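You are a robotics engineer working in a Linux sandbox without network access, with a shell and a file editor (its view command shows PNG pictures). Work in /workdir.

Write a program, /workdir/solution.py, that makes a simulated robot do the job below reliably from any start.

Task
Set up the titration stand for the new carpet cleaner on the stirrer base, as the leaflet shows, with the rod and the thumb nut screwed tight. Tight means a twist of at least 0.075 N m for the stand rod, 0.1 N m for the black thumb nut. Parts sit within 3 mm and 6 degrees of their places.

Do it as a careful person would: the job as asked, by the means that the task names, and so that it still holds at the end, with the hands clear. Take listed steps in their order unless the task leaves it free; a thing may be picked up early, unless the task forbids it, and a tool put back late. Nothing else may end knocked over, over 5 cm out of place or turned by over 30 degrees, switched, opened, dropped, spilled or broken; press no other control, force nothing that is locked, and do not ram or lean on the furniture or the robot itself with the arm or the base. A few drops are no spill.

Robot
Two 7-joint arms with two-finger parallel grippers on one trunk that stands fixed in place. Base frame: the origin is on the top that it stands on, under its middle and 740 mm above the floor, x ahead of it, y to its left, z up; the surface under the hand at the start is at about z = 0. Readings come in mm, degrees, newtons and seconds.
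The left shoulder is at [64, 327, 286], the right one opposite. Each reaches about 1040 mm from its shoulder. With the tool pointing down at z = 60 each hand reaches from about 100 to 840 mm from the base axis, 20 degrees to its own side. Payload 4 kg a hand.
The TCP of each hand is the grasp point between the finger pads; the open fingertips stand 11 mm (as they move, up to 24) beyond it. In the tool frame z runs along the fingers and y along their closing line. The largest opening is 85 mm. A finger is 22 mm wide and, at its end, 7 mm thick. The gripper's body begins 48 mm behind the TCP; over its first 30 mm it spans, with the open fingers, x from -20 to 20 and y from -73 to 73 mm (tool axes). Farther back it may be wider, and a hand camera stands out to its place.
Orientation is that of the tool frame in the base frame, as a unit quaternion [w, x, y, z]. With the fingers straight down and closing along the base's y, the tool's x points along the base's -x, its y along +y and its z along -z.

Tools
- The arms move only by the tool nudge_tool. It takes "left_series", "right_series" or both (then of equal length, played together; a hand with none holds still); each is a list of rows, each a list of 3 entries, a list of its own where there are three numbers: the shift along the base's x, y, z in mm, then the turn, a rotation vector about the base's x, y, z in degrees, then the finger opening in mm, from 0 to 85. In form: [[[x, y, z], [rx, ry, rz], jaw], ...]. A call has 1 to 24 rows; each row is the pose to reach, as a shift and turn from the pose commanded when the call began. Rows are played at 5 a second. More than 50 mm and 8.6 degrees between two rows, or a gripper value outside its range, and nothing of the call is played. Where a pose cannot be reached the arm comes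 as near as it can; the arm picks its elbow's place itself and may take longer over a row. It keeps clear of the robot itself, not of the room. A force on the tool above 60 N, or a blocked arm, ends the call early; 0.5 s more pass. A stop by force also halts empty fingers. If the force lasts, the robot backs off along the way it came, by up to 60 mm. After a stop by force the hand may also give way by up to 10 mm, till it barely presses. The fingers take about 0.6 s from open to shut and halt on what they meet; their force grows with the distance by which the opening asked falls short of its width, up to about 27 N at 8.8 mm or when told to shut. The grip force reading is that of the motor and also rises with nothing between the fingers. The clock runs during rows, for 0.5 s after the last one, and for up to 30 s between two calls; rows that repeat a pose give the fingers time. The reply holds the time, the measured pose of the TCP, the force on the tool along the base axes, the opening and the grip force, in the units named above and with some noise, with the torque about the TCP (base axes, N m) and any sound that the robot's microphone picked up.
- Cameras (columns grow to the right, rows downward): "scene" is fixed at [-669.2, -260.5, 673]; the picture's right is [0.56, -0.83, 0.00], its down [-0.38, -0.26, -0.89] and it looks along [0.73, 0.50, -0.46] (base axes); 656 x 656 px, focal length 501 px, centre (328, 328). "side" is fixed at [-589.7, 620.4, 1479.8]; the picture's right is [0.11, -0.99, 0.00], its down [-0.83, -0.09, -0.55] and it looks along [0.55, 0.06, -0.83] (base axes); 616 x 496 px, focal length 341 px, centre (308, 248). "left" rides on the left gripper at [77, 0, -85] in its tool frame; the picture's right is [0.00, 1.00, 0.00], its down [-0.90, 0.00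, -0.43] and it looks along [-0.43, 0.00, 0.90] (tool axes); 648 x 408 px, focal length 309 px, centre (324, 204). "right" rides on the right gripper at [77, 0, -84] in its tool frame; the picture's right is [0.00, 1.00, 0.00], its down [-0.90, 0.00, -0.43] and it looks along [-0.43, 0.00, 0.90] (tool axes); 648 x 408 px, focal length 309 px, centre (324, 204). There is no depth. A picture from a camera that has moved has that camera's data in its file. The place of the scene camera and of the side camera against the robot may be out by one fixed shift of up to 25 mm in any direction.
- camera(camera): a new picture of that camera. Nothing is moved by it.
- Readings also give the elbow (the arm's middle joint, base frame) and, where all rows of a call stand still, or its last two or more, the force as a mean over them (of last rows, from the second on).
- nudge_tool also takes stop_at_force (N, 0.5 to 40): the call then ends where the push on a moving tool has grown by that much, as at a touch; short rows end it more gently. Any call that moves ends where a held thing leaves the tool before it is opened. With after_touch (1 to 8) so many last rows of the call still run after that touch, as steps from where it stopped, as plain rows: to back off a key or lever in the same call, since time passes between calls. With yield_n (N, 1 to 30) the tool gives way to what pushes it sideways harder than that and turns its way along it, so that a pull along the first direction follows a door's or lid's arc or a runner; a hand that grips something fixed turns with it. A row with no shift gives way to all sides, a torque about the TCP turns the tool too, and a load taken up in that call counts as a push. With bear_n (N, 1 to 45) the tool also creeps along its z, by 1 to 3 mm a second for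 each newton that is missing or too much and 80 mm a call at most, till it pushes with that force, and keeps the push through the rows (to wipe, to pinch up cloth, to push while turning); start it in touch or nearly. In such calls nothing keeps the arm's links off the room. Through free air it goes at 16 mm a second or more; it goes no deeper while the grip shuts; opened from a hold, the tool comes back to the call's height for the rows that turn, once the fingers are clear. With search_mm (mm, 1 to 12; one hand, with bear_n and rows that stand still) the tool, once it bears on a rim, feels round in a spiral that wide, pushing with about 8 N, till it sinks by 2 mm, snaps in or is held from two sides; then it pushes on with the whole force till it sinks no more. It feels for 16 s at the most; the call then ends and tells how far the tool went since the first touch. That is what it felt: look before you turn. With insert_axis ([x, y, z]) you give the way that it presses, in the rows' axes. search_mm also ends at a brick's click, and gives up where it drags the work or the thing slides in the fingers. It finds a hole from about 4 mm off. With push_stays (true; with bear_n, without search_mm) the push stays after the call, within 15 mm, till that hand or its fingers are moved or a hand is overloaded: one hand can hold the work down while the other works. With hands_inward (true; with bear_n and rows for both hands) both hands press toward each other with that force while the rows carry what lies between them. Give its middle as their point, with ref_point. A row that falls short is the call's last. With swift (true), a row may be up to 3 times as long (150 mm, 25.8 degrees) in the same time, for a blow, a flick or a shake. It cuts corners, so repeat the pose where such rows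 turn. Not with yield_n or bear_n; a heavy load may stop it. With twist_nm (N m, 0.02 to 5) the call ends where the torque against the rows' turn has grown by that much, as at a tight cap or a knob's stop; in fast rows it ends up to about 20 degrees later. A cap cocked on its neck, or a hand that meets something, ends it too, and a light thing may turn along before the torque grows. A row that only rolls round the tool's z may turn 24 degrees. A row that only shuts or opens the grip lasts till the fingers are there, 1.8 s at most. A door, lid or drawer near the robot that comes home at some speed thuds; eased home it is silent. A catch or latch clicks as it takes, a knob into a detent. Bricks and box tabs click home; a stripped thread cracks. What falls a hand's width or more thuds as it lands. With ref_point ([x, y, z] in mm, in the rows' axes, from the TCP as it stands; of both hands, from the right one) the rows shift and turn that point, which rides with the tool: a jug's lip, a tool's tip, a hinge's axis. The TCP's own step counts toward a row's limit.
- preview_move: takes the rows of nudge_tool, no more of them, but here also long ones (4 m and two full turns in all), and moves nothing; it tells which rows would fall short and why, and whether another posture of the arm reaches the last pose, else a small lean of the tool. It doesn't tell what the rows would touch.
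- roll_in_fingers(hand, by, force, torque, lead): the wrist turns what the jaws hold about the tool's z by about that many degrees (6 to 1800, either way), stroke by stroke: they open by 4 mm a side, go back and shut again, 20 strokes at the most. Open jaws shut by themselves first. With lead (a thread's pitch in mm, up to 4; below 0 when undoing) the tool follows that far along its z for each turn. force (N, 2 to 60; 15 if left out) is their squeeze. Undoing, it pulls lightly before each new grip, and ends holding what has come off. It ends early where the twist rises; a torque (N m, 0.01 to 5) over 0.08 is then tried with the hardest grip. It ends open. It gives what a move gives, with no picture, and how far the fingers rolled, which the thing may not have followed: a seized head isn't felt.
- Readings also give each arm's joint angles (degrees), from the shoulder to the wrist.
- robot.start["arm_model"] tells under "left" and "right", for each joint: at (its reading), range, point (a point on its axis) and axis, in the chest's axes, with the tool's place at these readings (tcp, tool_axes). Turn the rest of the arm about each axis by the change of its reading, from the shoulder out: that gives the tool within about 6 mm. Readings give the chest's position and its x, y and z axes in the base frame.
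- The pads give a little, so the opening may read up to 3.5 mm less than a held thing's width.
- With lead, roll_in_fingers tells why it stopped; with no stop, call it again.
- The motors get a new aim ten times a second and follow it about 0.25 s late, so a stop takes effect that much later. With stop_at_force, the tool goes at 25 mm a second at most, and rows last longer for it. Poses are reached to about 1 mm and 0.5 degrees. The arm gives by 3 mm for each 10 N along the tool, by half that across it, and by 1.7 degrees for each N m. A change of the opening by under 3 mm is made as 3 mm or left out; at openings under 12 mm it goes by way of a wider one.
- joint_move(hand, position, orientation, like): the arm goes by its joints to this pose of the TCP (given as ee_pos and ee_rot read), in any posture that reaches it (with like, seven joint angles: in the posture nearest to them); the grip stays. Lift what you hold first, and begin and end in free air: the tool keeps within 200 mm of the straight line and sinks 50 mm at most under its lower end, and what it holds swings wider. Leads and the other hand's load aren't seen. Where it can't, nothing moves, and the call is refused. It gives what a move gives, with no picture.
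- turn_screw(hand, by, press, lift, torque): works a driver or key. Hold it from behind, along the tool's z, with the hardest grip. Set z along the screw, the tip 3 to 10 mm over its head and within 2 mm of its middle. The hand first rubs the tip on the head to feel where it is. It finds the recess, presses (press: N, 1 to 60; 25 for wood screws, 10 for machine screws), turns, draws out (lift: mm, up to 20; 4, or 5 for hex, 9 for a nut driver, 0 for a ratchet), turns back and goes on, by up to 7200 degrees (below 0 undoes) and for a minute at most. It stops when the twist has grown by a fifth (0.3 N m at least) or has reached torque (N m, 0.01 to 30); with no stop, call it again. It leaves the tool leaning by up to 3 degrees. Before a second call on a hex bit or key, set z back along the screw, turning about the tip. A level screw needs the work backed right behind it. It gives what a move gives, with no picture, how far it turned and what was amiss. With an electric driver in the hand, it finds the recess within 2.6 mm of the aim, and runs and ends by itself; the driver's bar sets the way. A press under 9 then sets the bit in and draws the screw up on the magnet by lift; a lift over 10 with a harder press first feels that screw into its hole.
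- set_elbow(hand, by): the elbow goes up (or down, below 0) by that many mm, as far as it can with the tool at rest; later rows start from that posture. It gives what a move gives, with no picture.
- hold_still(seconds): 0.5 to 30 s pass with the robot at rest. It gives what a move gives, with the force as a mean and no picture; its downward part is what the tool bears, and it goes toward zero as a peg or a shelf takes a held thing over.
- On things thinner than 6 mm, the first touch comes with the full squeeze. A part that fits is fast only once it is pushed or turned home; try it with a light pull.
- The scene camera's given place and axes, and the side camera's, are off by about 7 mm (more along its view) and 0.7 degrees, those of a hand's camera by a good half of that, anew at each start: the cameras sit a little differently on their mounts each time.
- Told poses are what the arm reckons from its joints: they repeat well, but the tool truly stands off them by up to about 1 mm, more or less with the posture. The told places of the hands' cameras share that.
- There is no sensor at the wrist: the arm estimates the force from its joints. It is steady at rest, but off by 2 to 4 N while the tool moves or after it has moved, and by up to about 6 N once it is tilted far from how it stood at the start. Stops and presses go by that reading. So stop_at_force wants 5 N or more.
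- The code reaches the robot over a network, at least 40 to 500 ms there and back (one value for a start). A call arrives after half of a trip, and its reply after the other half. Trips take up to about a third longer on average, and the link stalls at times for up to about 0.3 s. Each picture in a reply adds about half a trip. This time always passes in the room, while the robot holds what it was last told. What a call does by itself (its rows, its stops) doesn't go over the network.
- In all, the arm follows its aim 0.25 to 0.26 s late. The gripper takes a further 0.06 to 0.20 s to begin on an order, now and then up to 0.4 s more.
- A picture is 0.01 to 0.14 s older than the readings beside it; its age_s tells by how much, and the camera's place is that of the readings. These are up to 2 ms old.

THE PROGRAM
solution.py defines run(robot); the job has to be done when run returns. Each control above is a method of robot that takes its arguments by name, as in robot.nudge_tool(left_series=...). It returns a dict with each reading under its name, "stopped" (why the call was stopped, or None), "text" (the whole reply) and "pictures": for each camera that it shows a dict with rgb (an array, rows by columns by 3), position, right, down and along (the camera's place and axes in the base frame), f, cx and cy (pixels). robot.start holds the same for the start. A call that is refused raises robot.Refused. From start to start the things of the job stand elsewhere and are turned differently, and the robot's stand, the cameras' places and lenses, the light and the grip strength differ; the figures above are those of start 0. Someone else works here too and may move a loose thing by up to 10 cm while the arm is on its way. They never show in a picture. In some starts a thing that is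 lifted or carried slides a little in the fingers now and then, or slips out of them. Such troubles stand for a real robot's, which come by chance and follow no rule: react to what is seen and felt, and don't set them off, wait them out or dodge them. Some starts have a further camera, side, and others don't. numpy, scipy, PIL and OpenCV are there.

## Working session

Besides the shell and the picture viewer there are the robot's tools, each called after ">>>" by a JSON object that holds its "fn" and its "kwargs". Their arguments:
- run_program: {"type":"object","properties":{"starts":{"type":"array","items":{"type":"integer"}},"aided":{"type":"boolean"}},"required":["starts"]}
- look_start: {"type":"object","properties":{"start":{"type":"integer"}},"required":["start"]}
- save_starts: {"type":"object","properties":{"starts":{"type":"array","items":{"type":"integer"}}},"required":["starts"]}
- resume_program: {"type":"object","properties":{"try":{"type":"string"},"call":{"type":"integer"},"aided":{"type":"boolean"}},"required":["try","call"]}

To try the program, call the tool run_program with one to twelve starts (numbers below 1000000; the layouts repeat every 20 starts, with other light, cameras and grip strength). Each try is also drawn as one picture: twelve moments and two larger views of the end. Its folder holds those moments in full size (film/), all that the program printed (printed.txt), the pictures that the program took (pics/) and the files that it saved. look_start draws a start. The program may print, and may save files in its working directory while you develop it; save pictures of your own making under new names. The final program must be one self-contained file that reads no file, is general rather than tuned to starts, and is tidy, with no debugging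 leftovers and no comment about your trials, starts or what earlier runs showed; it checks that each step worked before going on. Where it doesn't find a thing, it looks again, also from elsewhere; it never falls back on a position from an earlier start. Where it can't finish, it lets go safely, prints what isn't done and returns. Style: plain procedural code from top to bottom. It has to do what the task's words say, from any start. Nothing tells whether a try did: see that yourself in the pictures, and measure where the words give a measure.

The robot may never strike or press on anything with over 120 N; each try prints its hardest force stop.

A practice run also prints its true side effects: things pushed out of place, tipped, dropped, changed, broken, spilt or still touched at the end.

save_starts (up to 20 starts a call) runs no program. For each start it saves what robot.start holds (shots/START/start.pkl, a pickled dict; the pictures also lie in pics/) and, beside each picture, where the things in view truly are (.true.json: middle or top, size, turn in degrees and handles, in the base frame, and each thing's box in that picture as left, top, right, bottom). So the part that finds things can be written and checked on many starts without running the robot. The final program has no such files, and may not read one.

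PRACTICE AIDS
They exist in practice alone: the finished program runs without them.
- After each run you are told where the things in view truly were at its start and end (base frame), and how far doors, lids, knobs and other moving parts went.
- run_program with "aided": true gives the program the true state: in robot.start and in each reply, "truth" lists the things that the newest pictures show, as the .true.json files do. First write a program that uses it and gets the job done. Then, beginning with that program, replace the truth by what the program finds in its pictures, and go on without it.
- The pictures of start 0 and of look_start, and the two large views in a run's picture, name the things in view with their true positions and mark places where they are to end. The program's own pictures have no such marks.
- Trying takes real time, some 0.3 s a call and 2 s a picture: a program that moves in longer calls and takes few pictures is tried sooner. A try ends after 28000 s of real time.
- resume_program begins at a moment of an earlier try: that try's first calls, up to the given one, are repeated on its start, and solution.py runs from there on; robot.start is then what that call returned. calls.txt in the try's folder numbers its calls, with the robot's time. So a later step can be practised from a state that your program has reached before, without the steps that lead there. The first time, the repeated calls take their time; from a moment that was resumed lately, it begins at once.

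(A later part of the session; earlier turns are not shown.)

```bash
cd /workdir; cat dev/src/65_search.py dev/src/70_survey.py
```

```text
# ---------------------------------------------------------------- searching pictures

def likeness(view, colour):
    """How much each pixel looks like a colour, from 0 to 1. A glint is a thin bright line, ink a dark one."""
    logs = np.log(view["image"] + 6)
    tints = cv2.transform(logs, np.array([[1 / 3, 1 / 3, 1 / 3], [1, -1, 0], [0, -1, 1]]))
    if colour == "glint":
        return np.clip((cv2.morphologyEx(tints[..., 0], cv2.MORPH_TOPHAT, np.ones((7, 7))) - 0.03) / 0.13, 0, 1)
    if colour == "ink":
        return np.clip((cv2.morphologyEx(logs.max(-1), cv2.MORPH_BLACKHAT, np.ones((7, 7))) - 0.03) / 0.3, 0, 1)
    few = tints[::4, ::4].reshape(-1, 3)
    greenish = few[np.argsort(np.abs(few[:, 1] + few[:, 2] + 0.33))[:max(300, np.sum(np.abs(few[:, 1] + few[:, 2] + 0.33) < 0.12))]]
    middle, stray = np.array(COLOURS[colour])
    away = cv2.transform(tints, np.c_[np.diag(1 / stray), -(np.median(greenish, 0) + middle) / stray])
    return np.exp(-cv2.transform(away * away, np.ones((1, 3))) ** 2)


def evidence(views, colour, points, weights):
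    """How much the pictures show a colour at an array of points, with a weight for each picture and point."""
    total = np.zeros(points.shape[:2], np.float32)
    for view, weight in zip(views, weights):
        if weight.any():
            total += weight * sample(likeness(view, colour), project(view, points))
    return total / (sum(weights) + 0.1)


def candidates(name, spots, views, centre, reach, count):
    """The places on the table, within reach of a point, where the pictures' colours suit a thing's spots best."""
    cell = 2.5 if name in PARTS else 4.0
    size = max(np.abs(points[:, :2]).max() for _, _, points in spots)
    steps = np.arange(-reach - size, reach + size, cell)
    grid = np.stack(np.meshgrid(steps + centre[0], steps + centre[1], [0.0]), -1)[:, :, 0]
    coarse, solids = grid[2::4, 2::4] + spots[0][2][0] * UP, screens_for(name)
    weights = [cv2.resize(in_sight(view, coarse.reshape(-1, 3), solids).reshape(coarse.shape[:2]).astype(np.float32),
                          grid.shape[:2]) for view in views]
    if not any(weight.any() for weight in weights):
        return []
    unseen = 0.1 / (sum(weights) + 0.1)
    maps = [weight * (evidence(views, colour, grid + points[0] * UP, weights) + unseen * (weight < 0))
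            for colour, weight, points in spots]
    marks = [spaced(points, max(cell, size / 6))[:, :3] for _, _, points in spots]
    is_round = all(np.ptp(np.linalg.norm(points[:, :2], axis=1)) < 0.1 for _, _, points in spots)
    best, best_yaw = np.full(grid.shape[:2], -1.0), np.zeros(grid.shape[:2])
    for yaw in np.arange(0, 360, 360 if is_round else min(15, 250 / size)):
        score = np.zeros(grid.shape[:2], np.float32)
        for values, points in zip(maps, marks):
            shifts = np.rint(apply(turn(2, yaw), points) / cell).astype(int)
            score += sum(np.roll(values, (-y, -x), (0, 1)) for x, y, _ in shifts) / len(shifts)
        best_yaw[score > best] = yaw
        best = np.maximum(best, score)
    best[np.abs(grid - centre)[..., :2].max(-1) > reach] = -1
    found = []
    for _ in range(count):
        peak = np.unravel_index(best.argmax(), best.shape)
        found.append((best[peak], at(*grid[peak], best_yaw[peak])))
        best[np.linalg.norm(grid - grid[peak], axis=-1) < 15] = -1
    return found


def turned_to_mark(name, pose, views):
    """A round part's pose, turned about its axis to where the pictures show its spout, tap or label."""
    turns, score = turn(2, np.arange(0.0, 360, 1.25)), 0
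    solids = screens_for(name) + ([] if name == "beaker" else placed(pose, [solid for solid in SHAPES[name] if solid[2]]))
    for colour, weight, mark in LOOKS[name]["mark"]:
        ring, index = np.unique(apply(turns, mark).round(2).reshape(-1, 3), axis=0, return_inverse=True)
        points, onward = apply(pose, ring), apply(pose @ turn(2, 5.0), ring)
        weights = [in_sight(view, points, solids) * ((project(view, onward) - project(view, points)) ** 2).sum(-1)
                   for view in views]
        score = score + weight * evidence(views, colour, points[None], weights)[0, index.reshape(len(turns), -1)].mean(1)
    return pose @ turns[score.argmax()]


def on_table(name, pose):
    """The pose, raised or lowered until the part rests on the table."""
    body = [solid for solid in SHAPES[name] if solid[2]] or SHAPES[name]
    rims = np.vstack([rim(solid, level) for solid in body for level in (1, -1)])
    return raised(pose, -apply(pose, rims)[:, 2].min())


def fallen_look(name):
    """A round part's pose as it lies along the x axis, and the spots that it then shows."""
    lean, colour, first, last = LOOKS[name]["fallen"]
    length, width = height_of(name), 2 * max(solid[2] for solid in SHAPES[name])
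    rest = on_table(name, turn(1, lean) @ at(z=-length / 2))
    level = apply(rest, [0, 0, length / 2])[2]
    return rest, [(colour, 0.5, row((first - length / 2, last - length / 2), 0, level)),
                  ("table", -0.5, row((3 - length / 2, length / 2 - 3), 0, level)),
                  ("table", 0.6, rim(box(length + 14, width + 14, level, level)))]


def find(name, views, centre, reach, fallen=False):
    """Search the pictures for a thing on the table, and note its pose. Tells whether it was found."""
    rests = [(np.eye(4), LOOKS[name]["spots"])] if "spots" in LOOKS[name] else []
    best = SURE
    for rest, spots in rests + ([fallen_look(name)] if fallen and "fallen" in LOOKS[name] else []):
        for score, place in candidates(name, spots, views, centre * [1, 1, 0], reach, 3):
            for pose in [place @ rest, place @ turn(2, 180.0) @ rest][:(1 + is_lying(rest)) * (score > best)]:
                pose, support = fit(name, pose, views, FLAT)
                if "mark" in LOOKS[name]:
                    pose = turned_to_mark(name, pose, views)
                if is_lying(rest):
                    pose = on_table(name, fit(name, pose, views, (2, 2, 1.5, 0, 2, 2), NARROW)[0])
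                pose, support = fit(name, pose, views, FLAT, NARROW)
                note("    find", name, "lying" * bool(is_lying(rest)), "%.2f %.2f" % (score, support), miss(name, pose))  # dev
                if score * support > best:
                    best, world[name] = score * support, pose
    return best > SURE


# ---------------------------------------------------------------- looking round

# Bearings and distances from each shoulder, from which the hand cameras cover the table.
FAN = {"left": [(-15, 290), (15, 290), (45, 290), (30, 580), (7, 580), (-16, 580), (-40, 580), (-72, 330)],
       "right": [(-20, 330), (10, 330), (40, 330), (75, 250), (55, 540), (25, 580)]}
AHEAD = np.array([400.0, 100.0, 0.0])
# Loose parts in the order of the search: those that are found rule out places for the less marked ones.
LOOSE = ["electrode head", "burette arm", "long red spacer", "yellow vial", "green vial", "short black spacer",
         "thumb nut", "beaker", "stir bar"]


def look_from(hand, pose):
    """A list with the picture from a tool pose; it is empty where the hand cannot safely get there."""
    if clearance(pose, hand_balls(hand), surroundings(hand)) < 30:
        return []
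    try:
        travel(hand, pose)
    except Trouble:
        return []
    return [take_picture(hand)]


def look_at(hand, target, span, elevation, roll):
    """Look at a point from a distance; from farther or lower where the hand cannot get there.

    With no roll, the camera looks away from the shoulder.
    """
    for lower in (0, 20):
        facing = at(*target, bearing_to(hand, at(*target)) + 180 + roll) @ turn(1, elevation - lower - 64.5) @ DOWN
        for back in (span, span + 50, span + 100):
            views = look_from(hand, facing @ at(*(back * np.array([0.43, 0, -0.903]) - CAMERA)))
            if views:
                return views
    return []


def look_round(target, span, elevation, count):
    """Pictures of a point from several sides, by the nearer hand as far as it gets there."""
    views = []
    for hand in sorted(HANDS, key=lambda hand: abs(np.linalg.norm(target - SHOULDER[hand]) - 480)):
        for roll in (-135, -45, 45, 135, 90, 0, -90):
            if len(views) < count and not state[hand]["load"]:
                park(other(hand))
                views += look_at(hand, target, span, elevation, roll)
    return views


def sweep_table(swing_by=0.0, lean=25.0):
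    views = []
    for hand in HANDS:
        park(other(hand))
        for bearing, out in FAN[hand]:
            views += look_from(hand, near_shoulder(hand, bearing + swing_by, out, 350 if out > 500 else 380, lean))
    return views


def find_stand():
    views = []
    for hand, bearing, out in (("left", -45, 290), ("left", -20, 290), ("left", -60, 400), ("right", 40, 330)):
        views += look_from(hand, near_shoulder(hand, bearing, out, 380, 25))
        if views and find("stand", views[-1:], AHEAD, 500):
            return views
    raise Trouble("the stirrer base was not found")


def calibrate(views):
    """Fit each camera's mount to its pictures of the stand, and make both arms agree on the stand's place."""
    fitted = {}
    for hand in HANDS:
        own = [view for view in views if view["hand"] == hand]
        if own:
            pose, support = fit("stand", world["stand"], own, (8, 8, 0.5, 0, 0, 8), (14, 10, 7, 5, 3, 2, 1.5, 1.5),
                                calibrate=True)
            note("calibrate", hand, len(own), "%.2f" % support, miss("stand", pose), state[hand]["mount"])  # dev
            if support > 0.5:
                fitted[hand] = pose
            else:
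                state[hand]["mount"] = np.zeros(6)
    if fitted:
        mean = np.mean(list(fitted.values()), axis=0)
        world["stand"] = at(*mean[:2, 3], 0, heading(mean))
    for hand, pose in fitted.items():
        change = world["stand"][:3, 3] - pose[:3, 3]
        state[hand]["shift"] = state[hand]["shift"] + change
        state[hand]["aim"] = at(*change) @ state[hand]["aim"]
    return len(fitted) == 2


def find_all(names, views, fallen=False):
    """Find things all over the table, with more pictures from elsewhere where some are missing."""
    for swing_by, lean in ((12, 10), (-10, 35), (None, None)):
        names = [name for name in names if not find(name, views, apply(world["stand"], [-100, 0, 0]), 520, fallen)]
        if not names:
            return
        if lean:
            views += sweep_table(swing_by, lean)
    raise Trouble("not found: " + ", ".join(names))


def find_furniture(views):
    find_all(["rack", "leaflet"], views)
    for name, part in PARTS.items():
        if "slot" in part:
            world[name] = world["rack"] @ part["slot"]
    state["clutter"] = CLUTTER


def survey():
    for hand in HANDS:
        draw_in(hand)
    views = find_stand() + sweep_table()
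    calibrate(views)
    find_furniture(views)
    close_views = []
    for hand in HANDS[::-1]:
        park(other(hand))
        for roll, elevation, span in ((-135, 70, 270), (-70, 60, 270), (0, 88, 250), (0, 55, 270), (70, 60, 270), (135, 70, 270)):
            close_views += look_at(hand, apply(world["stand"], [0, 0, DECK]), span, elevation, roll)
    if not calibrate(views + close_views):
        raise Trouble("the stirrer base could not be measured")
    find_furniture(views)
    find_all(LOOSE, views)


def recognise(name, pose, views, freedom=FLAT):
    """Whether the pictures show a thing at about this pose; if so, note where it is exactly."""
    pose, support = fit(name, pose, views, freedom)
    note("    recognise", name, "%.2f" % support, miss(name, pose))  # dev
    seen = support > (0.36 if name == "beaker" or is_lying(pose) else 0.52)
    if seen:
        world[name] = pose
    return seen


def is_near(name, views, reach):
    """Whether the pictures show a thing in its seat or slot, or on the table, near where it is thought to be."""
    if world[name][2, 3] > 3 and not is_lying(world[name]):
        if name == "stir bar" and any(shows_bar_in_beaker(view) for view in views):
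            return True
        if name != "stir bar" and recognise(name, world[name], views):
            if "mark" in LOOKS[name]:
                world[name] = turned_to_mark(name, world[name], views)
            return True
    return find(name, views, middle_of(name), reach, fallen=True)


def look_closely(name):
    """Look at a thing from all round, to be sure of how it lies and how it is turned. False if it is not there."""
    views = look_round(middle_of(name), 240, 58, 4)
    return not views or is_near(name, views, 25)


def look_for(name):
    """Find a thing that is not where it was thought to be: first close by, then all over the table."""
    stand, views = world["stand"], look_round(middle_of(name), 360, 72, 4)
    if not (views and is_near(name, views, 230) and look_closely(name)):
        find_all([name], sweep_table(), fallen=True)
        if not look_closely(name):
            raise Trouble(f"the {name} was not found")
    for part in seated:
        world[part] = world["stand"] @ np.linalg.inv(stand) @ world[part]


def lose(name):
    lost.append(name)
    raise Trouble(f"the {name} is not where it was")


def is_in_view(name, view):
    """Whether a picture would show a good part of a thing."""
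    return in_sight(view, apply(world[name], balls_of(SHAPES[name])[:, :3]), screens_for(name)).mean() > 0.4


def check_neighbours(name, view):
    """Make sure that the loose things round a part are still where its grip was planned for."""
    for thing in LOOSE:
        if thing != name and thing not in seated and apart(world[thing], world[name])[0] < 150:
            if is_in_view(thing, view) and fit(thing, world[thing], [view], FLAT)[1] < 0.2:
                lose(thing)


def check_place(name, view):
    """Measure a part afresh, and make sure that it is still where its grip was planned for."""
    before = world[name]
    if not recognise(name, before, [view]) and is_in_view(name, view):
        lose(name)
    if max(apart(world[name], before)) > 5:
        raise Trouble(f"the {name} has shifted")


def check_stand(view):
    """Measure the stand afresh from where the hand is; what is on it goes along."""
    before = world["stand"]
    pose, support = fit("stand", before, [view], (1, 1, 0, 0, 0, 0.5), NARROW)
    note("    stand %.2f" % support, (np.linalg.inv(before) @ pose)[:2, 3], "%.2f" % heading(np.linalg.inv(before) @ pose))  # dev
    if support < 0.2 and is_in_view("stand", view):
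        lose("stand")
    if support > 0.45:
        for name in ["stand"] + seated:
            world[name] = pose @ np.linalg.inv(before) @ world[name]
    if "electrode head" in seated:
        recognise("electrode head", world["electrode head"], [view], (0.5, 0.5, 0, 0, 0, 0.5))
```

```bash
cd /workdir; cat dev/src/80_job.py dev/src/82_screw.py dev/src/84_bar.py dev/src/86_run.py dev/src/90_dev.py
```

```text
# ---------------------------------------------------------------- handling the parts

# Sideways steps, on a sunflower spiral, that are tried in turn when a part catches on a rim.
PECKS = [0.3 * np.sqrt(i) * np.array([np.cos(2.4 * i), np.sin(2.4 * i)]) for i in range(60)]
# The parts whose outline, in one picture from the hand, also tells how far they have crept across the pads.
WELL_MARKED = ["long red spacer", "electrode head", "burette arm"]


def is_empty(hand):
    return opening_of(hand) < 4.5


def check_hold(hand, lifted=True):
    """Check that the hand still has its part, and measure how far that has slid in the fingers. Gives the picture."""
    name, hold = state[hand]["load"]
    if is_empty(hand):
        raise Trouble(f"the {name} slipped out")
    view, grip = take_picture(hand), np.linalg.inv(hold)
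    about = at(*grip[:3, 3], np.degrees(np.arctan2(-grip[0, 1], grip[1, 1])))
    freedom = (1.5 * (name in WELL_MARKED), 0.5, 3, 0, 0, 2) if lifted else (0, 2, 0, 0, 0, 2)
    best, pose = 0.35, view["tool"] @ hold
    for slid, reaches in [(0, NARROW)] + [(slid, WIDE) for slid in (0, 7, 14, 21) if lifted]:
        fitted, support = fit(name, raised(view["tool"] @ hold, -slid), [view], freedom, reaches, about)
        if support > best + 0.07 * (reaches is WIDE) and name != "stir bar":
            best, pose = support, fitted
    note("    hold", name, "%.2f" % best, "op", opening_of(hand), (np.linalg.inv(view["tool"] @ hold @ about) @ pose @ about)[:3, 3], miss(name, pose))  # dev
    state[hand]["load"] = name, np.linalg.inv(view["tool"]) @ pose
    view["screens"] += placed(pose, SHAPES[name])
    return view


def pick(name, plan):
    hand = plan["hand"]
    note("plan", name, hand, "tilt", plan["tilt"], "cost %.1f" % plan["cost"], plan["point"], plan["opening"], np.array(plan["swivels"]))  # dev
    park(other(hand))
    state["grip"] = hand, world[name] @ plan["grip"]
    set_jaw(hand, plan["opening"], hold=0)
    travel(hand, raised(world[name] @ plan["grip"], plan["above"]), plan["swivels"][0])
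    view = take_picture(hand)
    check_place(name, view)
    check_neighbours(name, view)
    slide(hand, raised(world[name] @ plan["grip"], plan["low"]))
    check_place(name, take_picture(hand))
    grasp = world[name] @ plan["grip"]
    slide(hand, raised(grasp, plan["low"]))
    if slide(hand, grasp, step=10, force=10):
        lose(name)
    set_jaw(hand, 0.0, hold=2)
    if abs(opening_of(hand) - plan["width"] + 1) > 4:
        set_jaw(hand, plan["opening"])
        lose(name)
    state[hand]["origin"] = world.pop(name), plan
    state[hand]["load"] = name, np.linalg.inv(measured(hand)) @ state[hand]["origin"][0]
    if name in seated:
        seated.remove(name)
    check_hold(hand, lifted=False)
    slide(hand, raised(grasp, plan["lift"]), step=20)
    check_hold(hand)


def lower(hand, goal, slack):
    """Lower the held part to within the slack of its goal, feeling sideways where it catches on a rim."""
    centre, aside, level, tries = np.zeros(2), np.zeros(2), np.inf, 0
    while True:
        tool = at(*aside) @ goal @ np.linalg.inv(state[hand]["load"][1])
        slide(hand, raised(tool, state[hand]["aim"][2, 3] - tool[2, 3]), hold=2)
        lag = (tool - measured(hand))[:2, 3]
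        slide(hand, at(*lag, -3) @ tool, step=2, force=7)
        short = measured(hand)[2, 3] - tool[2, 3]
        note("    down %.1f" % short, aside, "lag", lag, measured(hand)[:2, 3] - tool[:2, 3], state["readings"][hand + "_ft_force"], str(state["readings"]["stopped"])[:60])  # dev
        if is_empty(hand):
            raise Trouble(f"the {state[hand]['load'][0]} slipped out")
        if short < slack:
            return
        rise(hand, 4)
        if short < level - 4:
            centre, level, tries = aside, short, 0
            check_hold(hand)
        if tries == len(PECKS):
            raise Trouble(f"the {state[hand]['load'][0]} does not go down")
        aside, tries = centre + PECKS[tries], tries + 1


def let_go(hand, pose, height):
    """Open the fingers and rise, leaving the part at this pose."""
    name = state[hand]["load"][0]
    for spare in (-3, 0.2, 4) if name == "stir bar" else (8,):
        set_jaw(hand, state[hand]["origin"][1]["width"] + spare)
    state[hand]["load"], world[name] = None, pose
    rise(hand, height)


def confirm_seat(hand, name):
    """Check from where the hand is that a part stands where it was put, and measure it."""
    freedom = (0.5, 0.5, 3, 0, 0, 0) if "torque" in PARTS[name] else (3, 3, 0, 0, 0, 4)
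    if not recognise(name, world[name], [take_picture(hand)], freedom):
        lose(name)


def check_twist(name):
    """A round part can twist in the fingers: see from all round where its tap or label points."""
    views = look_round(middle_of(name), 240, 58, 4)
    if views and recognise(name, world[name], views, (1, 1, 0, 0, 0, 0)):
        world[name] = turned_to_mark(name, world[name], views)
        recognise(name, world[name], views, (1, 1, 0, 0, 0, 8))
    note("  twist", name, len(views), "%.1f" % heading(np.linalg.inv(seat_of(name)) @ world[name]), miss(name, world[name]))  # dev


def put(name, plan, place=None):
    """Carry the held part to a resting place or, with none, to its seat."""
    hand, drop = plan["hand"], BAR_DROP if name == "stir bar" and place is None else 0.0
    thread = THREAD if "torque" in PARTS[name] and place is None else 0.0

    def goal():
        return (seat_of(name) if place is None else place) @ turn(2, plan["turn"])

    def over_goal(height):
        return raised(goal() @ np.linalg.inv(state[hand]["load"][1]), drop + height)

    travel(hand, over_goal(plan["hover"]), plan["swivels"][1])
    view = check_hold(hand)
    if place is None:
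        check_stand(view)
    slide(hand, over_goal(plan["hover"]))
    if not drop:
        lower(hand, goal(), 4.5 if name in ("electrode head", "burette arm") else 10.5)
    elif slide(hand, over_goal(0), step=10, force=8):
        raise Trouble("the fingers met the beaker")
    let_go(hand, raised(goal(), thread), plan["hover"])
    note("SEAT", name, miss(name, world[name]))  # dev
    if drop:
        look_into_beaker(hand)
    else:
        confirm_seat(hand, name)


def put_back(hand):
    """Set what the hand holds down where it came from or, failing that, on a free place."""
    name, (origin, plan) = state[hand]["load"][0], state[hand]["origin"]
    for goal in [origin] + [on_table(name, at(*(place - origin)[:3, 3]) @ origin) for place in free_places(name)[:3]]:
        try:
            over = raised(goal @ np.linalg.inv(state[hand]["load"][1]), plan["lift"] + 15)
            travel(hand, over, plan["swivels"][0] if goal is origin else None)
            lower(hand, goal, 25)
            let_go(hand, goal, plan["lift"])
            return
        except Trouble:
            if not state[hand]["load"] or is_empty(hand):
                raise
            draw_up(hand)
    raise Trouble(f"the {name} could not be set down")


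def draw_up(hand):
    """Raise a hand until it is clear of the table and of the things on it, as far as the arm allows."""
    column, solids = state[hand]["aim"], obstacles()[len(TRUNK):] + TABLE
    while clearance(column, hand_balls(hand), solids) < 30 and column[2, 3] < 420:
        column = raised(column, 10)
    if column[2, 3] > state[hand]["aim"][2, 3]:
        try:
            slide(hand, column, step=10, force=20)
        except Trouble as trouble:
            print(f"Rising: {trouble}.")


# ---------------------------------------------------------------- screwing

STROKE = 150.0      # how far the wrist rolls at a time


def plan_screwing(name, opening):
    """The hand, and the grip on the seated part from which its wrist rolls most freely."""
    width, point, rolls = PARTS[name]["width"], PARTS[name]["grips"][0], np.arange(0.0, STROKE + 1, 15)
    grips = seat_of(name) @ np.array([[grip_on(width, point, yaw - roll, 0.0) for roll in rolls] for yaw in YAWS])
    costs, choices = stroke_costs(grips, width, opening, 70, obstacles(without=[name]), [])[0], []
    for hand in HANDS:
        smooth = np.abs(np.diff(postures(hand, grips)[:, :, 0, 6], axis=1)).max(-1) < 30
        total = np.where(smooth, costs[hand].mean(-1) + costs[hand].max(-1), np.inf)
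        choices.append((total.min(), hand, total.argmin()))
    cost, hand, best = min(choices)
    note("screw", name, hand, cost)  # dev
    if not np.isfinite(cost):
        raise Trouble(f"no hand can turn the {name}")
    return hand, grips[best, 0]


def screw(name):
    """Turn a part that stands on its thread down until it is tight."""
    opening, level = PARTS[name]["width"] + 10, seat_of(name)[2, 3]
    hand, grip = plan_screwing(name, opening)
    park(other(hand))
    state["grip"] = hand, grip
    set_jaw(hand, opening, hold=0)
    travel(hand, raised(grip, 75), 0.0)
    confirm_seat(hand, name)
    for stroke in range(30):
        height = np.clip(world[name][2, 3] - level, -1.0, THREAD)
        if slide(hand, raised(grip, height), opening, step=10, force=None if stroke else 10):
            raise Trouble(f"the fingers met something at the {name}")
        reply = state["robot"].roll_in_fingers(hand=hand, by=STROKE, force=15, torque=PARTS[name]["torque"], lead=1.0)
        state["readings"] = reply
        state[hand]["aim"] = measured(hand)
        world[name] = raised(world[name], -reply["fingers rolled"] / 360)
        if reply["stopped"]:
            break
    note("  screwed", name, "%.1f" % (world[name][2, 3] - level), stroke, reply["stopped"], reply["fingers rolled"], reply[hand + "_ft_torque"])  # dev
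    rise(hand, 70)
    world[name] = seat_of(name)
    confirm_seat(hand, name)
    if "torque asked for" not in str(reply["stopped"]) or world[name][2, 3] > level + 3:
        raise Trouble(f"the {name} did not come tight on its seat")
    world[name] = seat_of(name)


# ---------------------------------------------------------------- the stir bar in the beaker

PROBE = "temperature probe"
FLOOR_RADIUS = 24.5     # how far from the beaker's middle the probe's tip may go
# Where the probe's tip can touch the bar, and the way that it pushes there, in the bar's frame.
PUSHES = [(np.array(point) * side, np.array(way) * side) for side in (1, -1) for point, way in
          [((along, -6, 0), (0, 1, 0)) for along in (-10, -5, 0, 5, 10)] + [((-16.5, 0, 0), (1, 0, 0))]]


def best_bar_pose(view, poses):
    """Of many poses, the one in which the bar is most evenly brighter than what is round it, and its score."""
    edge = np.vstack([spaced(LOOKS["stir bar"]["lines"][0], 1.5), [[15.2, 0, 4, 0, 1, 0], [-15.2, 0, 4, 0, -1, 0]] * 3])
    brightness, inward = np.log(view["image"].mean(-1) + 6), np.cross(UP, edge[:, 3:])
    inner, outer = (sample(brightness, project(view, apply(poses, edge[:, :3] + side * inward))) for side in (0.8, -0.8))
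    scores = np.tanh((inner - outer) / 0.08).mean(-1)
    return poses[scores.argmax()], scores.max()


def poses_round(pose, reach, pitch, swing, angle):
    """A grid of poses, shifted and turned from a pose."""
    steps = np.arange(-reach, reach + pitch / 2, pitch)
    shifts = np.array([at(x, y) for x in steps for y in steps])
    return (pose @ shifts[:, None] @ turn(2, np.arange(-swing, swing, angle))).reshape(-1, 4, 4)


def shows_bar_in_beaker(view):
    """Whether a picture shows the stir bar on the beaker's floor; if so, note where."""
    seat = seat_of("stir bar")
    poses = poses_round(seat, 22, 1, 90, 6)
    inside = np.linalg.norm(apply(poses, row((-13, 13), 0, 0, 2)) - seat[:3, 3], axis=-1).max(-1) < FLOOR_RADIUS
    pose, score = best_bar_pose(view, poses_round(best_bar_pose(view, poses[inside])[0], 1, 0.25, 5, 0.5))
    note("  in beaker %.2f" % score, (np.linalg.inv(seat) @ pose)[:2, 3], "%.0f" % heading(np.linalg.inv(seat) @ pose), miss("stir bar", pose))  # dev
    if score > 0.65:
        world["stir bar"] = pose
    return score > 0.65


def look_into_beaker(hand):
    """Find the stir bar from straight over the beaker; where a reflection hides it, from a little aside."""
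    aim = state[hand]["aim"]
    for aside in ((0, 0), (20, 0), (-10, 18), (-10, -18)):
        pose = at(*(seat_of("stir bar")[:3, 3] - apply(aim, CAMERA))[:2] + aside) @ aim
        while clearance(pose, hand_balls(hand), obstacles()) < 12:
            pose = raised(pose, 10)
        travel(hand, pose)
        view = check_hold(hand) if state[hand]["load"] else take_picture(hand)
        check_stand(view)
        if shows_bar_in_beaker(view):
            return
    lose("stir bar")


def bar_error(bar):
    """How far the bar is off its seat: the distance and the angle."""
    bar = np.linalg.inv(seat_of("stir bar")) @ bar
    return np.linalg.norm(bar[:2, 3]), abs(wrapped(2 * heading(bar))) / 2


def bar_is_centred():
    off, askew = bar_error(world["stir bar"])
    return off < 1.9 and askew < 3.8


def best_push():
    """Start and end of the push that brings the bar nearest to its seat; an off-centre push also turns it.

    Where the bar lies at the wall, the tip comes down on its sloping flank and wedges it away.
    """
    bar, centre, best = world["stir bar"], seat_of("stir bar")[:3, 3], (np.inf, None, None)
    own_seat = apply(world["stand"], PARTS[PROBE]["seat"][:3, 3] * [1, 1, 0]) + centre * UP
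    for point, way in PUSHES:
        gaps = [gap for gap in np.arange(3.5, -2.6, -1) if np.linalg.norm(apply(bar, point - way * gap) - centre) < FLOOR_RADIUS]
        lever = np.cross(point, way)[2]
        for length in np.arange(0.5, 8.1, 0.5) if gaps else []:
            ends = apply(bar, [point - way * gaps[0], point + way * length])
            share = length / (100 + lever ** 2)
            off, askew = bar_error(bar @ at(*(100 * share * way), np.degrees(lever * share)))
            cost = np.hypot(off, askew / 3) + max(0.0, 1.5 - gaps[0]) + 2 * (np.linalg.norm(ends - own_seat, axis=1).min() < 4)
            if cost < best[0]:
                best = cost, *ends
    note("  push", *[apply(np.linalg.inv(bar), p) for p in best[1:]], "%.1f" % best[0])  # dev
    return best[1:]


def centre_bar():
    """The fingers cannot reach the beaker's floor: where the bar has rolled aside, nudge it with the steel probe."""
    goal = raised(seat_of("stir bar"), 2.0)
    plan = None if bar_is_centred() else plan_move(PROBE, goal, None, "stir bar")
    if plan is None:
        return
    hand = plan["hand"]

    def tool_for(tip, height=0.0):
        return at(*(tip - goal[:3, 3])[:2], height) @ goal @ turn(2, plan["turn"]) @ np.linalg.inv(state[hand]["load"][1])

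    pick(PROBE, plan)
    travel(hand, tool_for(goal[:3, 3], 105), plan["swivels"][1])
    look_into_beaker(hand)
    for _ in range(20):
        if bar_is_centred():
            break
        start, end = best_push()
        travel(hand, tool_for(start, 105), plan["swivels"][1])
        check_hold(hand)
        slide(hand, tool_for(start, 105))
        if slide(hand, tool_for(start), step=4, force=7):
            note("  touched %.1f" % (measured(hand)[2, 3] - tool_for(start)[2, 3]), state["readings"][hand + "_ft_force"])  # dev
            rise(hand, 1.5)
        height = state[hand]["aim"][2, 3] - tool_for(start)[2, 3]
        if height < 4.5:
            slide(hand, tool_for(end, height), step=1.0, force=7)
            slide(hand, tool_for(end + unit(start - end), height))
        rise(hand, 105 - height)
        look_into_beaker(hand)
    put_back(hand)


# ---------------------------------------------------------------- the job

def note_drop(hand):
    """A part has left the fingers: it is thought to be back where it came from, on its seat, or under the hand."""
    name, hold = state[hand]["load"]
    under = at(*(measured(hand) @ hold)[:2, 3])
    places = [state[hand]["origin"][0], seat_of(name), under]
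    world[name] = next(place for place in places if np.linalg.norm((place - under)[:2, 3]) < 20)
    state[hand]["load"] = None
    lost.append(name)


def free_hands():
    """Bring both hands up, and set down what they hold."""
    for hand in HANDS:
        if state[hand]["load"]:
            set_jaw(hand, 0.0, hold=2)
            if is_empty(hand):
                note_drop(hand)
        draw_up(hand)
        if state[hand]["load"]:
            put_back(hand)


def recover():
    """After trouble: free the hands, and find the things that went astray."""
    free_hands()
    while lost:
        look_for(lost[0])
        lost.pop(0)


def is_on_seat(name):
    off = (np.linalg.inv(seat_of(name)) @ world[name])[:3, 3]
    if name == "stir bar":
        return np.linalg.norm(off) < FLOOR_RADIUS
    askew = apart(world[name], turned_like(name, seat_of(name), world[name]))[1]
    return np.linalg.norm(off[:2]) < 3 and off[2] < 4 + THREAD * ("torque" in PARTS[name]) and askew < (5 if name == "beaker" else 3.5)


def bring_to_seat(name):
    """Move a part to its seat or, where no grip allows that yet, make way for that move."""
    if name in VIALS and world[name][2, 3] < 3 and not look_closely(name):
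        lose(name)
    plan = plan_to_seat(name)
    mover, plan, place = (name, plan, None) if plan else plan_making_way(name)
    pick(mover, plan)
    put(mover, plan, place)


def install(name):
    """Set up one part, starting over after any trouble."""
    troubled = False
    for attempt in range(12):
        try:
            state["grip"] = None
            if troubled:
                recover()
                troubled = False
            if not is_on_seat(name):
                bring_to_seat(name)
                if name in VIALS + ["burette"] and is_on_seat(name) and attempt < 5:
                    check_twist(name)
            if is_on_seat(name):
                if name not in seated:
                    seated.append(name)
                if "torque" in PARTS[name]:
                    screw(name)
                if name == "stir bar":
                    centre_bar()
                return
        except (Trouble, state["robot"].Refused) as trouble:
            print(f"{name}: {trouble}")
            note("TROUBLE", name, trouble)  # dev
            troubled = True
            if state["grip"]:
                mishaps.append(state["grip"])
    raise Trouble(f"the {name} could not be set up")


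def run(robot):
    for record in (world, seated, lost, mishaps):
        record.clear()
    state.update(robot=robot, readings=robot.start, clutter=285.0)
    for hand in HANDS:
        state[hand] = dict(jaw=85.0, load=None, mount=np.zeros(6), shift=np.zeros(3))
        state[hand]["aim"] = measured(hand)
    to_do = list(PARTS)
    try:
        survey()
        while to_do:
            install(to_do[0])
            to_do.pop(0)
    except (Trouble, robot.Refused) as trouble:
        print(f"Stopped: {trouble}.")
        note("STOPPED", trouble)  # dev
    if "stir bar" in seated and not bar_is_centred():
        to_do.append("centring the stir bar")
    try:
        free_hands()
        for hand in HANDS if "stand" in world else []:
            park(hand)
    except (Trouble, robot.Refused) as trouble:
        to_do.append(f"drawing the hands back ({trouble})")
    report()  # dev
    print("Not done: " + ", ".join(to_do) + "." if to_do else "The titration stand is set up.")


# ---------------------------------------------------------------- development only
import pickle, sys, time
TRUE = {'titration beaker':'beaker','large stir bar':'stir bar','long red spacer':'long red spacer','short black spacer':'short black spacer','electrode head':'electrode head','plug-head pH electrode':'pH electrode','temperature probe':'temperature probe','short burette':'burette','burette arm':'burette arm','burette funnel':'funnel','green cleaner vial':'green vial','yellow cleaner vial':'yellow vial','stand rod':'stand rod','black thumb nut':'thumb nut','leaflet':'leaflet','titration stirrer base':'stand'}
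np.set_printoptions(precision=1, suppress=True, linewidth=200)
SEEN = {}
def note(*a):
    with open('log.txt', 'a') as f: print('%6.1f' % state['readings']['time_s'], *a, file=f)
def keep(hand):
    r = state['last']
    for t in r.get('truth') or []:
        if t['name'] in TRUE and 'centre' in t:
            n = TRUE[t['name']]
            SEEN[n] = at(t['centre'][0], t['centre'][1], t['foot_top_z'][0], t['yaw']) @ at(y={'stand': 6.5, 'burette': -4.5, 'leaflet': -96.5}.get(n, 0)), t['tilt']
    if 'stand' in SEEN: SEEN['rack'] = SEEN['stand'][0] @ at(250, 40), 0
    f = sys._getframe(2)
    m = dict(hand=hand, tag='%s:%s' % (f.f_code.co_name, f.f_locals.get('name', '')), caller=f.f_back.f_code.co_name, pic=r['pictures'][hand], truth=r.get('truth'), tool=at(*-state[hand]['shift']) @ measured(hand), opening=opening_of(hand), joints={h: joints_of(h) for h in HANDS}, load=state[hand]['load'], world=dict(world), seated=list(seated), t=state['readings']['time_s'], cal={h: (state[h]['mount'].copy(), state[h]['shift'].copy()) for h in HANDS})
    with open('meta.pkl', 'ab') as f: pickle.dump(m, f)
def miss(name, pose):
    if name not in SEEN: return ''
    return 'err %s yaw %.0f tilt %s' % (pose[:3, 3] - SEEN[name][0][:3, 3], wrapped(heading(pose) - heading(SEEN[name][0])), SEEN[name][1])
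def report():
    note('END cpu %.0f' % time.process_time())
def EXP(): return False
```

```bash
cd /workdir; cat /tmp/w/hy.py; cat /tmp/w/ed.py; cat /tmp/w/b1.py; cat /tmp/w/u1.py; ls runs | tail -30; cat dev/drop.sh dev/exp_drop.py
```

```text
from b1 import *
import sys,os
for d in sorted(sum([glob.glob('/workdir/runs/%s*'%p) for p in sys.argv[1:]],[])):
    run=os.path.basename(d); last=None; s=''
    for m in metas(run):
        if 'electrode head' in m['seated']:
            k=len(m['seated'])
            if k!=last:
                D=np.linalg.inv(m['world']['stand']@M.PARTS['electrode head']['seat'])@m['world']['electrode head']
                t=[t for t in m['truth'] if t['name']=='electrode head']
                s+=' %.1f/%.1f(%s)'%(M.heading(D),M.apply(D,[0,-47,0])[0],'%d'%(M.wrapped(t[0]['yaw']+45+22.5)%45-22.5) if t else '-'); last=k
    print(run,s)
def sub(f,a,b,n=1):
    p='/workdir/dev/src/'+f; s=open(p).read(); assert s.count(a)>=1,(f,a)
    if n==1: assert s.count(a)==1,(f,a,s.count(a))
    open(p,'w').write(s.replace(a,b))
def between(f,a,b,new):
    p='/workdir/dev/src/'+f; s=open(p).read(); i=s.index(a); j=s.index(b,i) if b else len(s)
    open(p,'w').write(s[:i]+new+s[j:])
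import sys; sys.path.insert(0,'/workdir/dev')
from off import *; from data import *
M=load(); M.note=lambda *a:None; M.miss=lambda *a:''
def setup(m):
    M.world.clear(); M.world.update(m['world']); M.seated[:]=m['seated']
    M.state.update(clutter=85)
    for h in M.HANDS: M.state[h]=dict(mount=m['cal'][h][0],shift=m['cal'][h][1],load=m['load'] if h==m['hand'] else None,jaw=m['opening'])
    from scipy.spatial.transform import Rotation
    x,y,z,w=Rotation.from_matrix(m['tool'][:3,:3]).as_quat()
    R={m['hand']+'_ee_pos':m['tool'][:3,3],m['hand']+'_ee_rot':[w,x,y,z],m['hand']+'_opening':m['opening']}
    for h in M.HANDS: R[h+'_joint angles']=m['joints'][h]
    M.state['readings']=R
    v=M.view_of(m['hand'],m['pic'])
    return v
def bar_views():
    for run in ['025_start2','025_start5','025_start16','025_start19']:
        for m in metas(run):
            if m['tag'].startswith('look_into') or m['caller']=='look_into_beaker':
                yield run,m
if __name__=='__main__':
    ims=[];cnt={}
    for run,m in bar_views():
        cnt[run]=cnt.get(run,0)+1
        if cnt[run] not in (1,2,5,9,12): continue
        v=setup(m); c=M.project(v,M.seat_of('stir bar')[:3,3]); x,y=int(c[0]),int(c[1])
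        im=m['pic']['rgb'][max(0,y-60):y+60,x-60:x+60]
        ims.append(lab(cv2.resize(im,None,fx=3,fy=3,interpolation=cv2.INTER_CUBIC),'%s %d h%.0f'%(run,cnt[run],M.camera_pose(v)[2,3])))
    print(cnt); tile(ims,W=1850)
from b1 import *
m=metas('032_start49')[-1]; v=setup(m)
print(np.linalg.inv(M.world['stand'])@M.world['burette'])
name='burette'; start=M.world[name]; solids=M.obstacles(without=[name])
yaws=M.YAWS+np.round(np.degrees(np.arctan2(start[2,1],start[2,0])))
for w,z in M.PARTS[name]['lying']:
    grips=np.array([[M.grip_on(w,(0,z),y,t,start) for y in yaws] for t in M.TILTS])
    p=M.stroke_costs(start@grips,w,w+8,110,solids,M.placed(start,M.PARTS[name]['solids']))[0]
    print(z,{h:[(int(M.TILTS[i]),int(M.YAWS[j])) for i,j in zip(*np.nonzero(np.isfinite(p[h])))] for h in p})
print(M.free_height(name,start,solids))
ims=[lab(m['pic']['rgb'].copy(),'%.0f'%m['t']) for m in metas('032_start49')[-3:]]; tile(ims)
029_start36
029_start39
030_start37
030_start38
030_start40
030_start41
030_start43
030_start44
030_start48
030_start51
030_start54
030_start55
030_start56
030_start59
031_start37
031_start38
031_start40
031_start42
031_start45
031_start46
031_start47
031_start51
031_start56
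031_start59
032_start26
032_start28
032_start35
032_start49
032_start50
032_start52
#!/bin/sh
sh /workdir/dev/build.sh; sed "s/DROPLIST/$1/; s/DROPCOUNT/$2/" /workdir/dev/exp_drop.py >> /workdir/solution.py; python3 -m py_compile /workdir/solution.py


# experiment: drop the listed parts once each over a free place
_put = put
DROP = []
_run = run
def run(robot):
    DROP[:] = [str(n) for n in np.random.default_rng(int(abs(robot.start['left_ee_pos'][1] * 10))).permutation(DROPLIST)[:DROPCOUNT]]
    print(DROP)
    _run(robot)
def put(name, plan, place=None):
    if name not in DROP or place is not None:
        return _put(name, plan, place)
    DROP.remove(name)
    hand = plan['hand']
    rng = np.random.default_rng(int(abs(state['robot'].start['left_ee_pos'][0] * 10)) + len(DROP))
    height = float(rng.choice([100, 140, 200]))
    places = np.array([world["stand"] @ at(x, y) for x in range(-400, 251, 40) for y in range(-160, 201, 40)])
    room = np.minimum(distance(places[:, :3, 3] + 30 * UP, obstacles(), 110.0), distance(places[:, :3, 3] + 150 * UP, obstacles(), 110.0))
    far = np.linalg.norm(places[:, :2, 3] - world["stand"][:2, 3], axis=1)
    now = measured(hand) @ state[hand]['load'][1]
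    for p in places[np.argsort(far / 12 - room)[:20]]:
        try:
            travel(hand, at(*(p - now)[:2, 3], height - now[2, 3]) @ measured(hand))
            break
        except Trouble:
            pass
    v = rng.normal(size=2) * 5
    rows = [[[v[0] * k, v[1] * k, 0], [0, 0, 0], plan['opening'] if k > 1 else 0.0] for k in range(1, 6)]
    state['readings'] = state['robot'].nudge_tool(**{hand + '_series': rows})
    state[hand].update(aim=measured(hand), jaw=plan['opening'])
    note('DROP', name, height, measured(hand)[:3, 3], state['readings']['stopped'], state['readings'].get('sound'))
    raise Trouble('dropped')
```

```bash
cd /workdir; python3 /tmp/w/hy.py 031 032 2>&1 | tail -80
```

```text
031_start37  0.0/-0.0(0) 0.0/0.1(0) 0.1/-0.4(0) 0.0/-0.1(0) 0.1/0.2(0) 0.0/0.2(0) -0.0/-0.4(0) -0.0/-0.4(0) -0.0/-0.7(0)
031_start38  0.1/-0.2(0) 0.1/-0.5(0) 0.2/-0.4(0) 0.1/-0.0(0) 0.1/-0.4(0) 0.3/-0.1(0) 0.3/-0.2(0) 0.3/-0.2(0) -0.3/-1.1(0)
031_start40  0.4/0.9(0) 0.5/1.1(0) 0.6/1.1(0) 0.4/1.0(0) 0.3/0.9(0) 0.5/0.7(0) 0.2/0.4(0) 0.2/0.4(0) -0.0/-0.1(0)
031_start42  -0.1/-0.7(0) -0.1/-0.5(0) 0.3/0.3(0) 0.4/0.4(0) 0.4/0.6(0) 0.4/0.6(0) 0.5/0.6(0) 0.2/0.4(0) 0.3/-0.1(0)
031_start45  -0.1/-0.9(0) -0.2/-0.8(0) 1.4/2.4(1) 1.6/2.3(1) 1.4/2.2(1) 1.4/2.2(1) 1.3/2.3(1) 1.3/2.3(1) 1.3/1.4(1)
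031_start46  -0.0/-0.3(0) -0.1/-0.6(0) -0.1/-0.1(-1) -0.5/-0.9(-1) -0.6/-1.3(-1) -0.6/-1.3(-1) -0.7/-1.3(-1) -0.6/-1.1(-1) -0.7/-1.7(-1)
031_start47  0.1/-0.1(0) 0.1/-0.2(0) -0.1/0.6(0) 0.2/0.6(0) 0.3/0.3(0) 0.2/0.3(0) 0.2/0.3(0) 0.1/0.3(0) 0.1/-0.6(0)
031_start51  0.2/0.0(0) 0.2/0.1(0) 0.4/0.4(0) 0.3/0.3(0) 0.2/0.0(0) 0.1/0.1(0) 0.2/-0.0(0) 0.2/-0.0(0) 0.0/-0.2(0)
031_start56  0.1/0.1(0) 0.3/0.3(0) -0.0/-0.2(-1) -0.4/-0.6(-1) -0.4/-0.5(-1) -0.4/-0.7(-1) -0.4/-1.1(-1) -0.4/-0.9(-1) -0.5/-1.5(-1)
031_start59  0.5/-0.1(0) 0.5/0.2(0) 0.3/0.5(1) 0.9/1.3(1) 1.2/1.7(1) 1.3/1.8(1) 1.3/1.7(1) 1.3/1.4(1) 1.1/1.2(1)
032_start26  -0.2/-0.2(0) -0.2/0.0(0) -0.2/0.0(-1) -0.5/-0.6(-1) -1.7/-2.0(-2) -1.9/-2.3(-2) -1.9/-2.2(-2) -1.9/-2.2(-2) -1.9/-2.6(-2)
032_start28  -0.2/-0.0(0) -0.2/-0.2(-1) -0.5/-0.6(-1) -0.6/-0.3(-1) -0.6/-0.5(-1) -0.6/-0.7(-1) -0.7/-0.8(-1) -0.7/-0.9(-1) -1.0/-1.3(-1)
032_start35  -0.1/-0.5(0) 0.0/-0.7(0) -0.1/-0.6(0) 0.3/-0.1(0) 0.3/-0.1(0) 0.3/-0.1(0) 0.4/0.2(0) 0.4/0.2(0) 0.4/-0.3(0)
032_start49  0.0/-1.0(0) 0.0/-0.6(0) 0.0/-0.1(0) 0.2/-0.1(0)
032_start50  0.2/0.6(0) -0.0/0.6(1) -0.0/0.6(2) 1.4/1.7(1) 1.7/1.8(1) 1.7/1.8(1) 1.4/1.8(1) 1.3/1.8(1) 1.2/1.1(1)
032_start52  0.1/0.6(0) 0.2/0.8(0) 0.1/1.1(0) 0.1/0.9(0) 0.1/0.7(0) 0.1/0.7(0) 0.1/0.5(0) -0.0/0.4(0) -0.0/0.2(0)
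```

```bash
cd /workdir; grep -h -B4 -A3 "cannot move there" runs/032_start50/log.txt runs/032_start28/log.txt runs/03[01]_*/printed.txt | cut -c1-260 | head -70; grep -n -i "refus" runs/032_start50/calls.txt | head; ls runs/032_start50
```

```text
1365.4     recognise burette 0.67 err [-70.8  32.3  18.2] yaw 3 tilt 90
1367.6     recognise burette 0.67 err [-70.   33.1  18.2] yaw 1 tilt 90
1373.1     hold burette 0.54 op 11.2 [ 0. -1.  0.] err [-70.4  34.3  19.9] yaw -1 tilt 91
1376.0     hold burette 0.65 op 11.2 [-0.   0.  -0.6] err [-70.7  34.7  20. ] yaw -1 tilt 91
1378.9 TROUBLE burette the right arm cannot move there: it found no way there; nothing moved
1398.0     down -2.4 [0. 0.] lag [ 0.2 -0.3] [ 0.8 -0.2] [-2.0, 1.4, 3.0] None
1400.7 plan burette right tilt 60.0 cost 15.3 (0, 105) 20 [15.  0.]
1404.7     recognise burette 0.61 err [-71.4  32.5  18.2] yaw 2 tilt 90
1406.8     recognise burette 0.71 err [-71.3  32.5  18.2] yaw 2 tilt 90
1412.3     hold burette 0.59 op 11.5 [-0.   0.1 -0. ] err [-70.2  32.7  20.2] yaw 1 tilt 91
1415.2     hold burette 0.59 op 11.5 [-0.   0.1 -0.6] err [-70.6  32.9  19.6] yaw 1 tilt 91
1415.2 TROUBLE burette the right arm cannot move there: it found no way there; nothing moved
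1432.8     down -0.7 [0. 0.] lag [-0.   0.1] [0.8 0.3] [-0.5, 0.0, 5.9] None
1436.0 plan burette right tilt 72.0 cost 17.7 (0, 157) 30 [15.  0.]
1440.0     recognise burette 0.67 err [-71.6  31.2  18.2] yaw 3 tilt 90
1442.1     recognise burette 0.69 err [-71.1  32.4  18.2] yaw 2 tilt 90
1447.4     hold burette 0.35 op 11.2 [-0. -0. -0.] err [-69.9  34.7  21.2] yaw -2 tilt 91
1450.3     hold burette 0.50 op 11.2 [-0.  -0.3 -0.3] err [-70.8  33.8  20.6] yaw -1 tilt 91
1453.2 TROUBLE burette the right arm cannot move there: it found no way there; nothing moved
1472.2     down -1.8 [0. 0.] lag [-0.2 -0. ] [-0.1  0. ] [-1.4, 0.4, 4.3] None
1474.9 plan burette right tilt 60.0 cost 18.5 (0, 105) 20 [15.  0.]
1479.0     recognise burette 0.62 err [-70.8  32.2  24.2] yaw -4 tilt 93
1481.1     recognise burette 0.74 err [-70.6  32.4  24.2] yaw -4 tilt 93
1486.7     hold burette 0.56 op 12.0 [ 0.  0. -0.] err [-70.5  33.3  24.2] yaw -4 tilt 93
1489.6     hold burette 0.63 op 11.5 [ 0.  -0.2 -0.2] err [-71.   32.7  20. ] yaw 0 tilt 91
1492.1 TROUBLE burette the right arm cannot move there: it found no way there; nothing moved
1510.7     down -0.4 [0. 0.] lag [ 0.2 -0. ] [0.6 0.6] [-0.9, -1.3, 6.8] None
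1513.8 plan burette right tilt 72.0 cost 21.3 (0, 157) 30 [15.  0.]
1517.9     recognise burette 0.62 err [-71.7  31.6  24.2] yaw -3 tilt 93
--
 710.1     recognise long red spacer 0.89 err [  7.6 -39.7  16.9] yaw 90 tilt 90
 713.4     recognise long red spacer 0.83 err [  7.4 -39.6  16.9] yaw 90 tilt 90
 720.4     hold long red spacer 0.57 op 22.3 [ 0.  -0.9  0. ] err [  7.6 -39.7  16.9] yaw 89 tilt 90
 724.5     hold long red spacer 0.71 op 22.3 [-0.5 -0.6 -1.1] err [  7.  -40.5  16. ] yaw 75 tilt 90
 724.5 TROUBLE long red spacer the left arm cannot move there: it found no way there; nothing moved
 745.0     down -0.4 [0. 0.] lag [0.2 0.1] [-0.5 -0.4] [2.0, -0.1, 1.3] stopped in row 21 (left hand): the force on the tool changed
 748.3 plan long red spacer left tilt 60.0 cost 9.4 (0, 68) 41.5 [-15.   0.]
 763.0     recognise long red spacer 0.89 err [  8.  -40.1  16.9] yaw 90 tilt 90
--
electrode head: the electrode head does not go down
electrode head: the left arm cannot move there: it found no way there; nothing moved
The titration stand is set up.
calls.txt
film
film.png
log.txt
meta.pkl
pics
printed.txt
solution.py
```

```bash
cd /workdir; awk '{print}' runs/032_start50/calls.txt | grep -n -E "137[0-9]\.|141[0-9]\.|145[0-4]\." | cut -c1-330; sed -n 1,3p runs/032_start50/calls.txt | cut -c1-300; grep -n "TROUBLE" -A1 runs/032_start50/log.txt | cut -c1-200 | tail -30
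```

```text
629:629 1370.5 s nudge_tool
630:630 1372.0 s nudge_tool
631:631 1373.1 s hold_still
632:632 1373.1 s camera
633:633 1375.0 s nudge_tool
634:634 1376.0 s hold_still
635:635 1376.0 s camera
636:636 1378.9 s joint_move
654:654 1411.2 s nudge_tool
655:655 1412.3 s hold_still
656:656 1412.3 s camera
657:657 1414.2 s nudge_tool
658:658 1415.2 s hold_still
659:659 1415.2 s camera
660:660 1416.8 s nudge_tool
661:661 1417.6 s joint_move
662:662 1418.8 s nudge_tool
681:681 1450.3 s hold_still
682:682 1450.4 s camera
683:683 1453.2 s joint_move
684:684 1454.4 s nudge_tool
1 0.8 s nudge_tool
2 2.9 s nudge_tool
3 3.6 s nudge_tool
--
140:1119.5 TROUBLE pH electrode the pH electrode is not where it was
141-1148.4     recognise pH electrode 0.81 err [-0.3 -0.   0. ] yaw 141 tilt 0
--
163:1269.8 TROUBLE burette dropped
164-1307.9     find burette lying 0.95 0.70 err [-70.1  32.4  17.1] yaw -180 tilt 90
--
175:1378.9 TROUBLE burette the right arm cannot move there: it found no way there; nothing moved
176-1398.0     down -2.4 [0. 0.] lag [ 0.2 -0.3] [ 0.8 -0.2] [-2.0, 1.4, 3.0] None
--
182:1415.2 TROUBLE burette the right arm cannot move there: it found no way there; nothing moved
183-1432.8     down -0.7 [0. 0.] lag [-0.   0.1] [0.8 0.3] [-0.5, 0.0, 5.9] None
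--
189:1453.2 TROUBLE burette the right arm cannot move there: it found no way there; nothing moved
190-1472.2     down -1.8 [0. 0.] lag [-0.2 -0. ] [-0.1  0. ] [-1.4, 0.4, 4.3] None
--
196:1492.1 TROUBLE burette the right arm cannot move there: it found no way there; nothing moved
197-1510.7     down -0.4 [0. 0.] lag [ 0.2 -0. ] [0.6 0.6] [-0.9, -1.3, 6.8] None
--
201:1526.3 TROUBLE burette the burette is not where it was
202-1567.5     find burette lying 0.95 0.67 err [-72.8  26.9  26.9] yaw 168 tilt 93
--
221:1680.3 TROUBLE burette the burette has shifted
222-1680.3 plan burette right tilt 0.0 cost 1.1 (0, 146) 30 [0. 0.]
--
224:1686.7 TROUBLE burette the burette has shifted
225-1686.7 plan burette right tilt 0.0 cost 1.4 (0, 146) 30 [0. 0.]
--
295:2214.5 TROUBLE green vial dropped
296-2253.1     find green vial  0.33 0.44 err [ -96.9 -166.9    0. ] yaw 37 tilt 90
```

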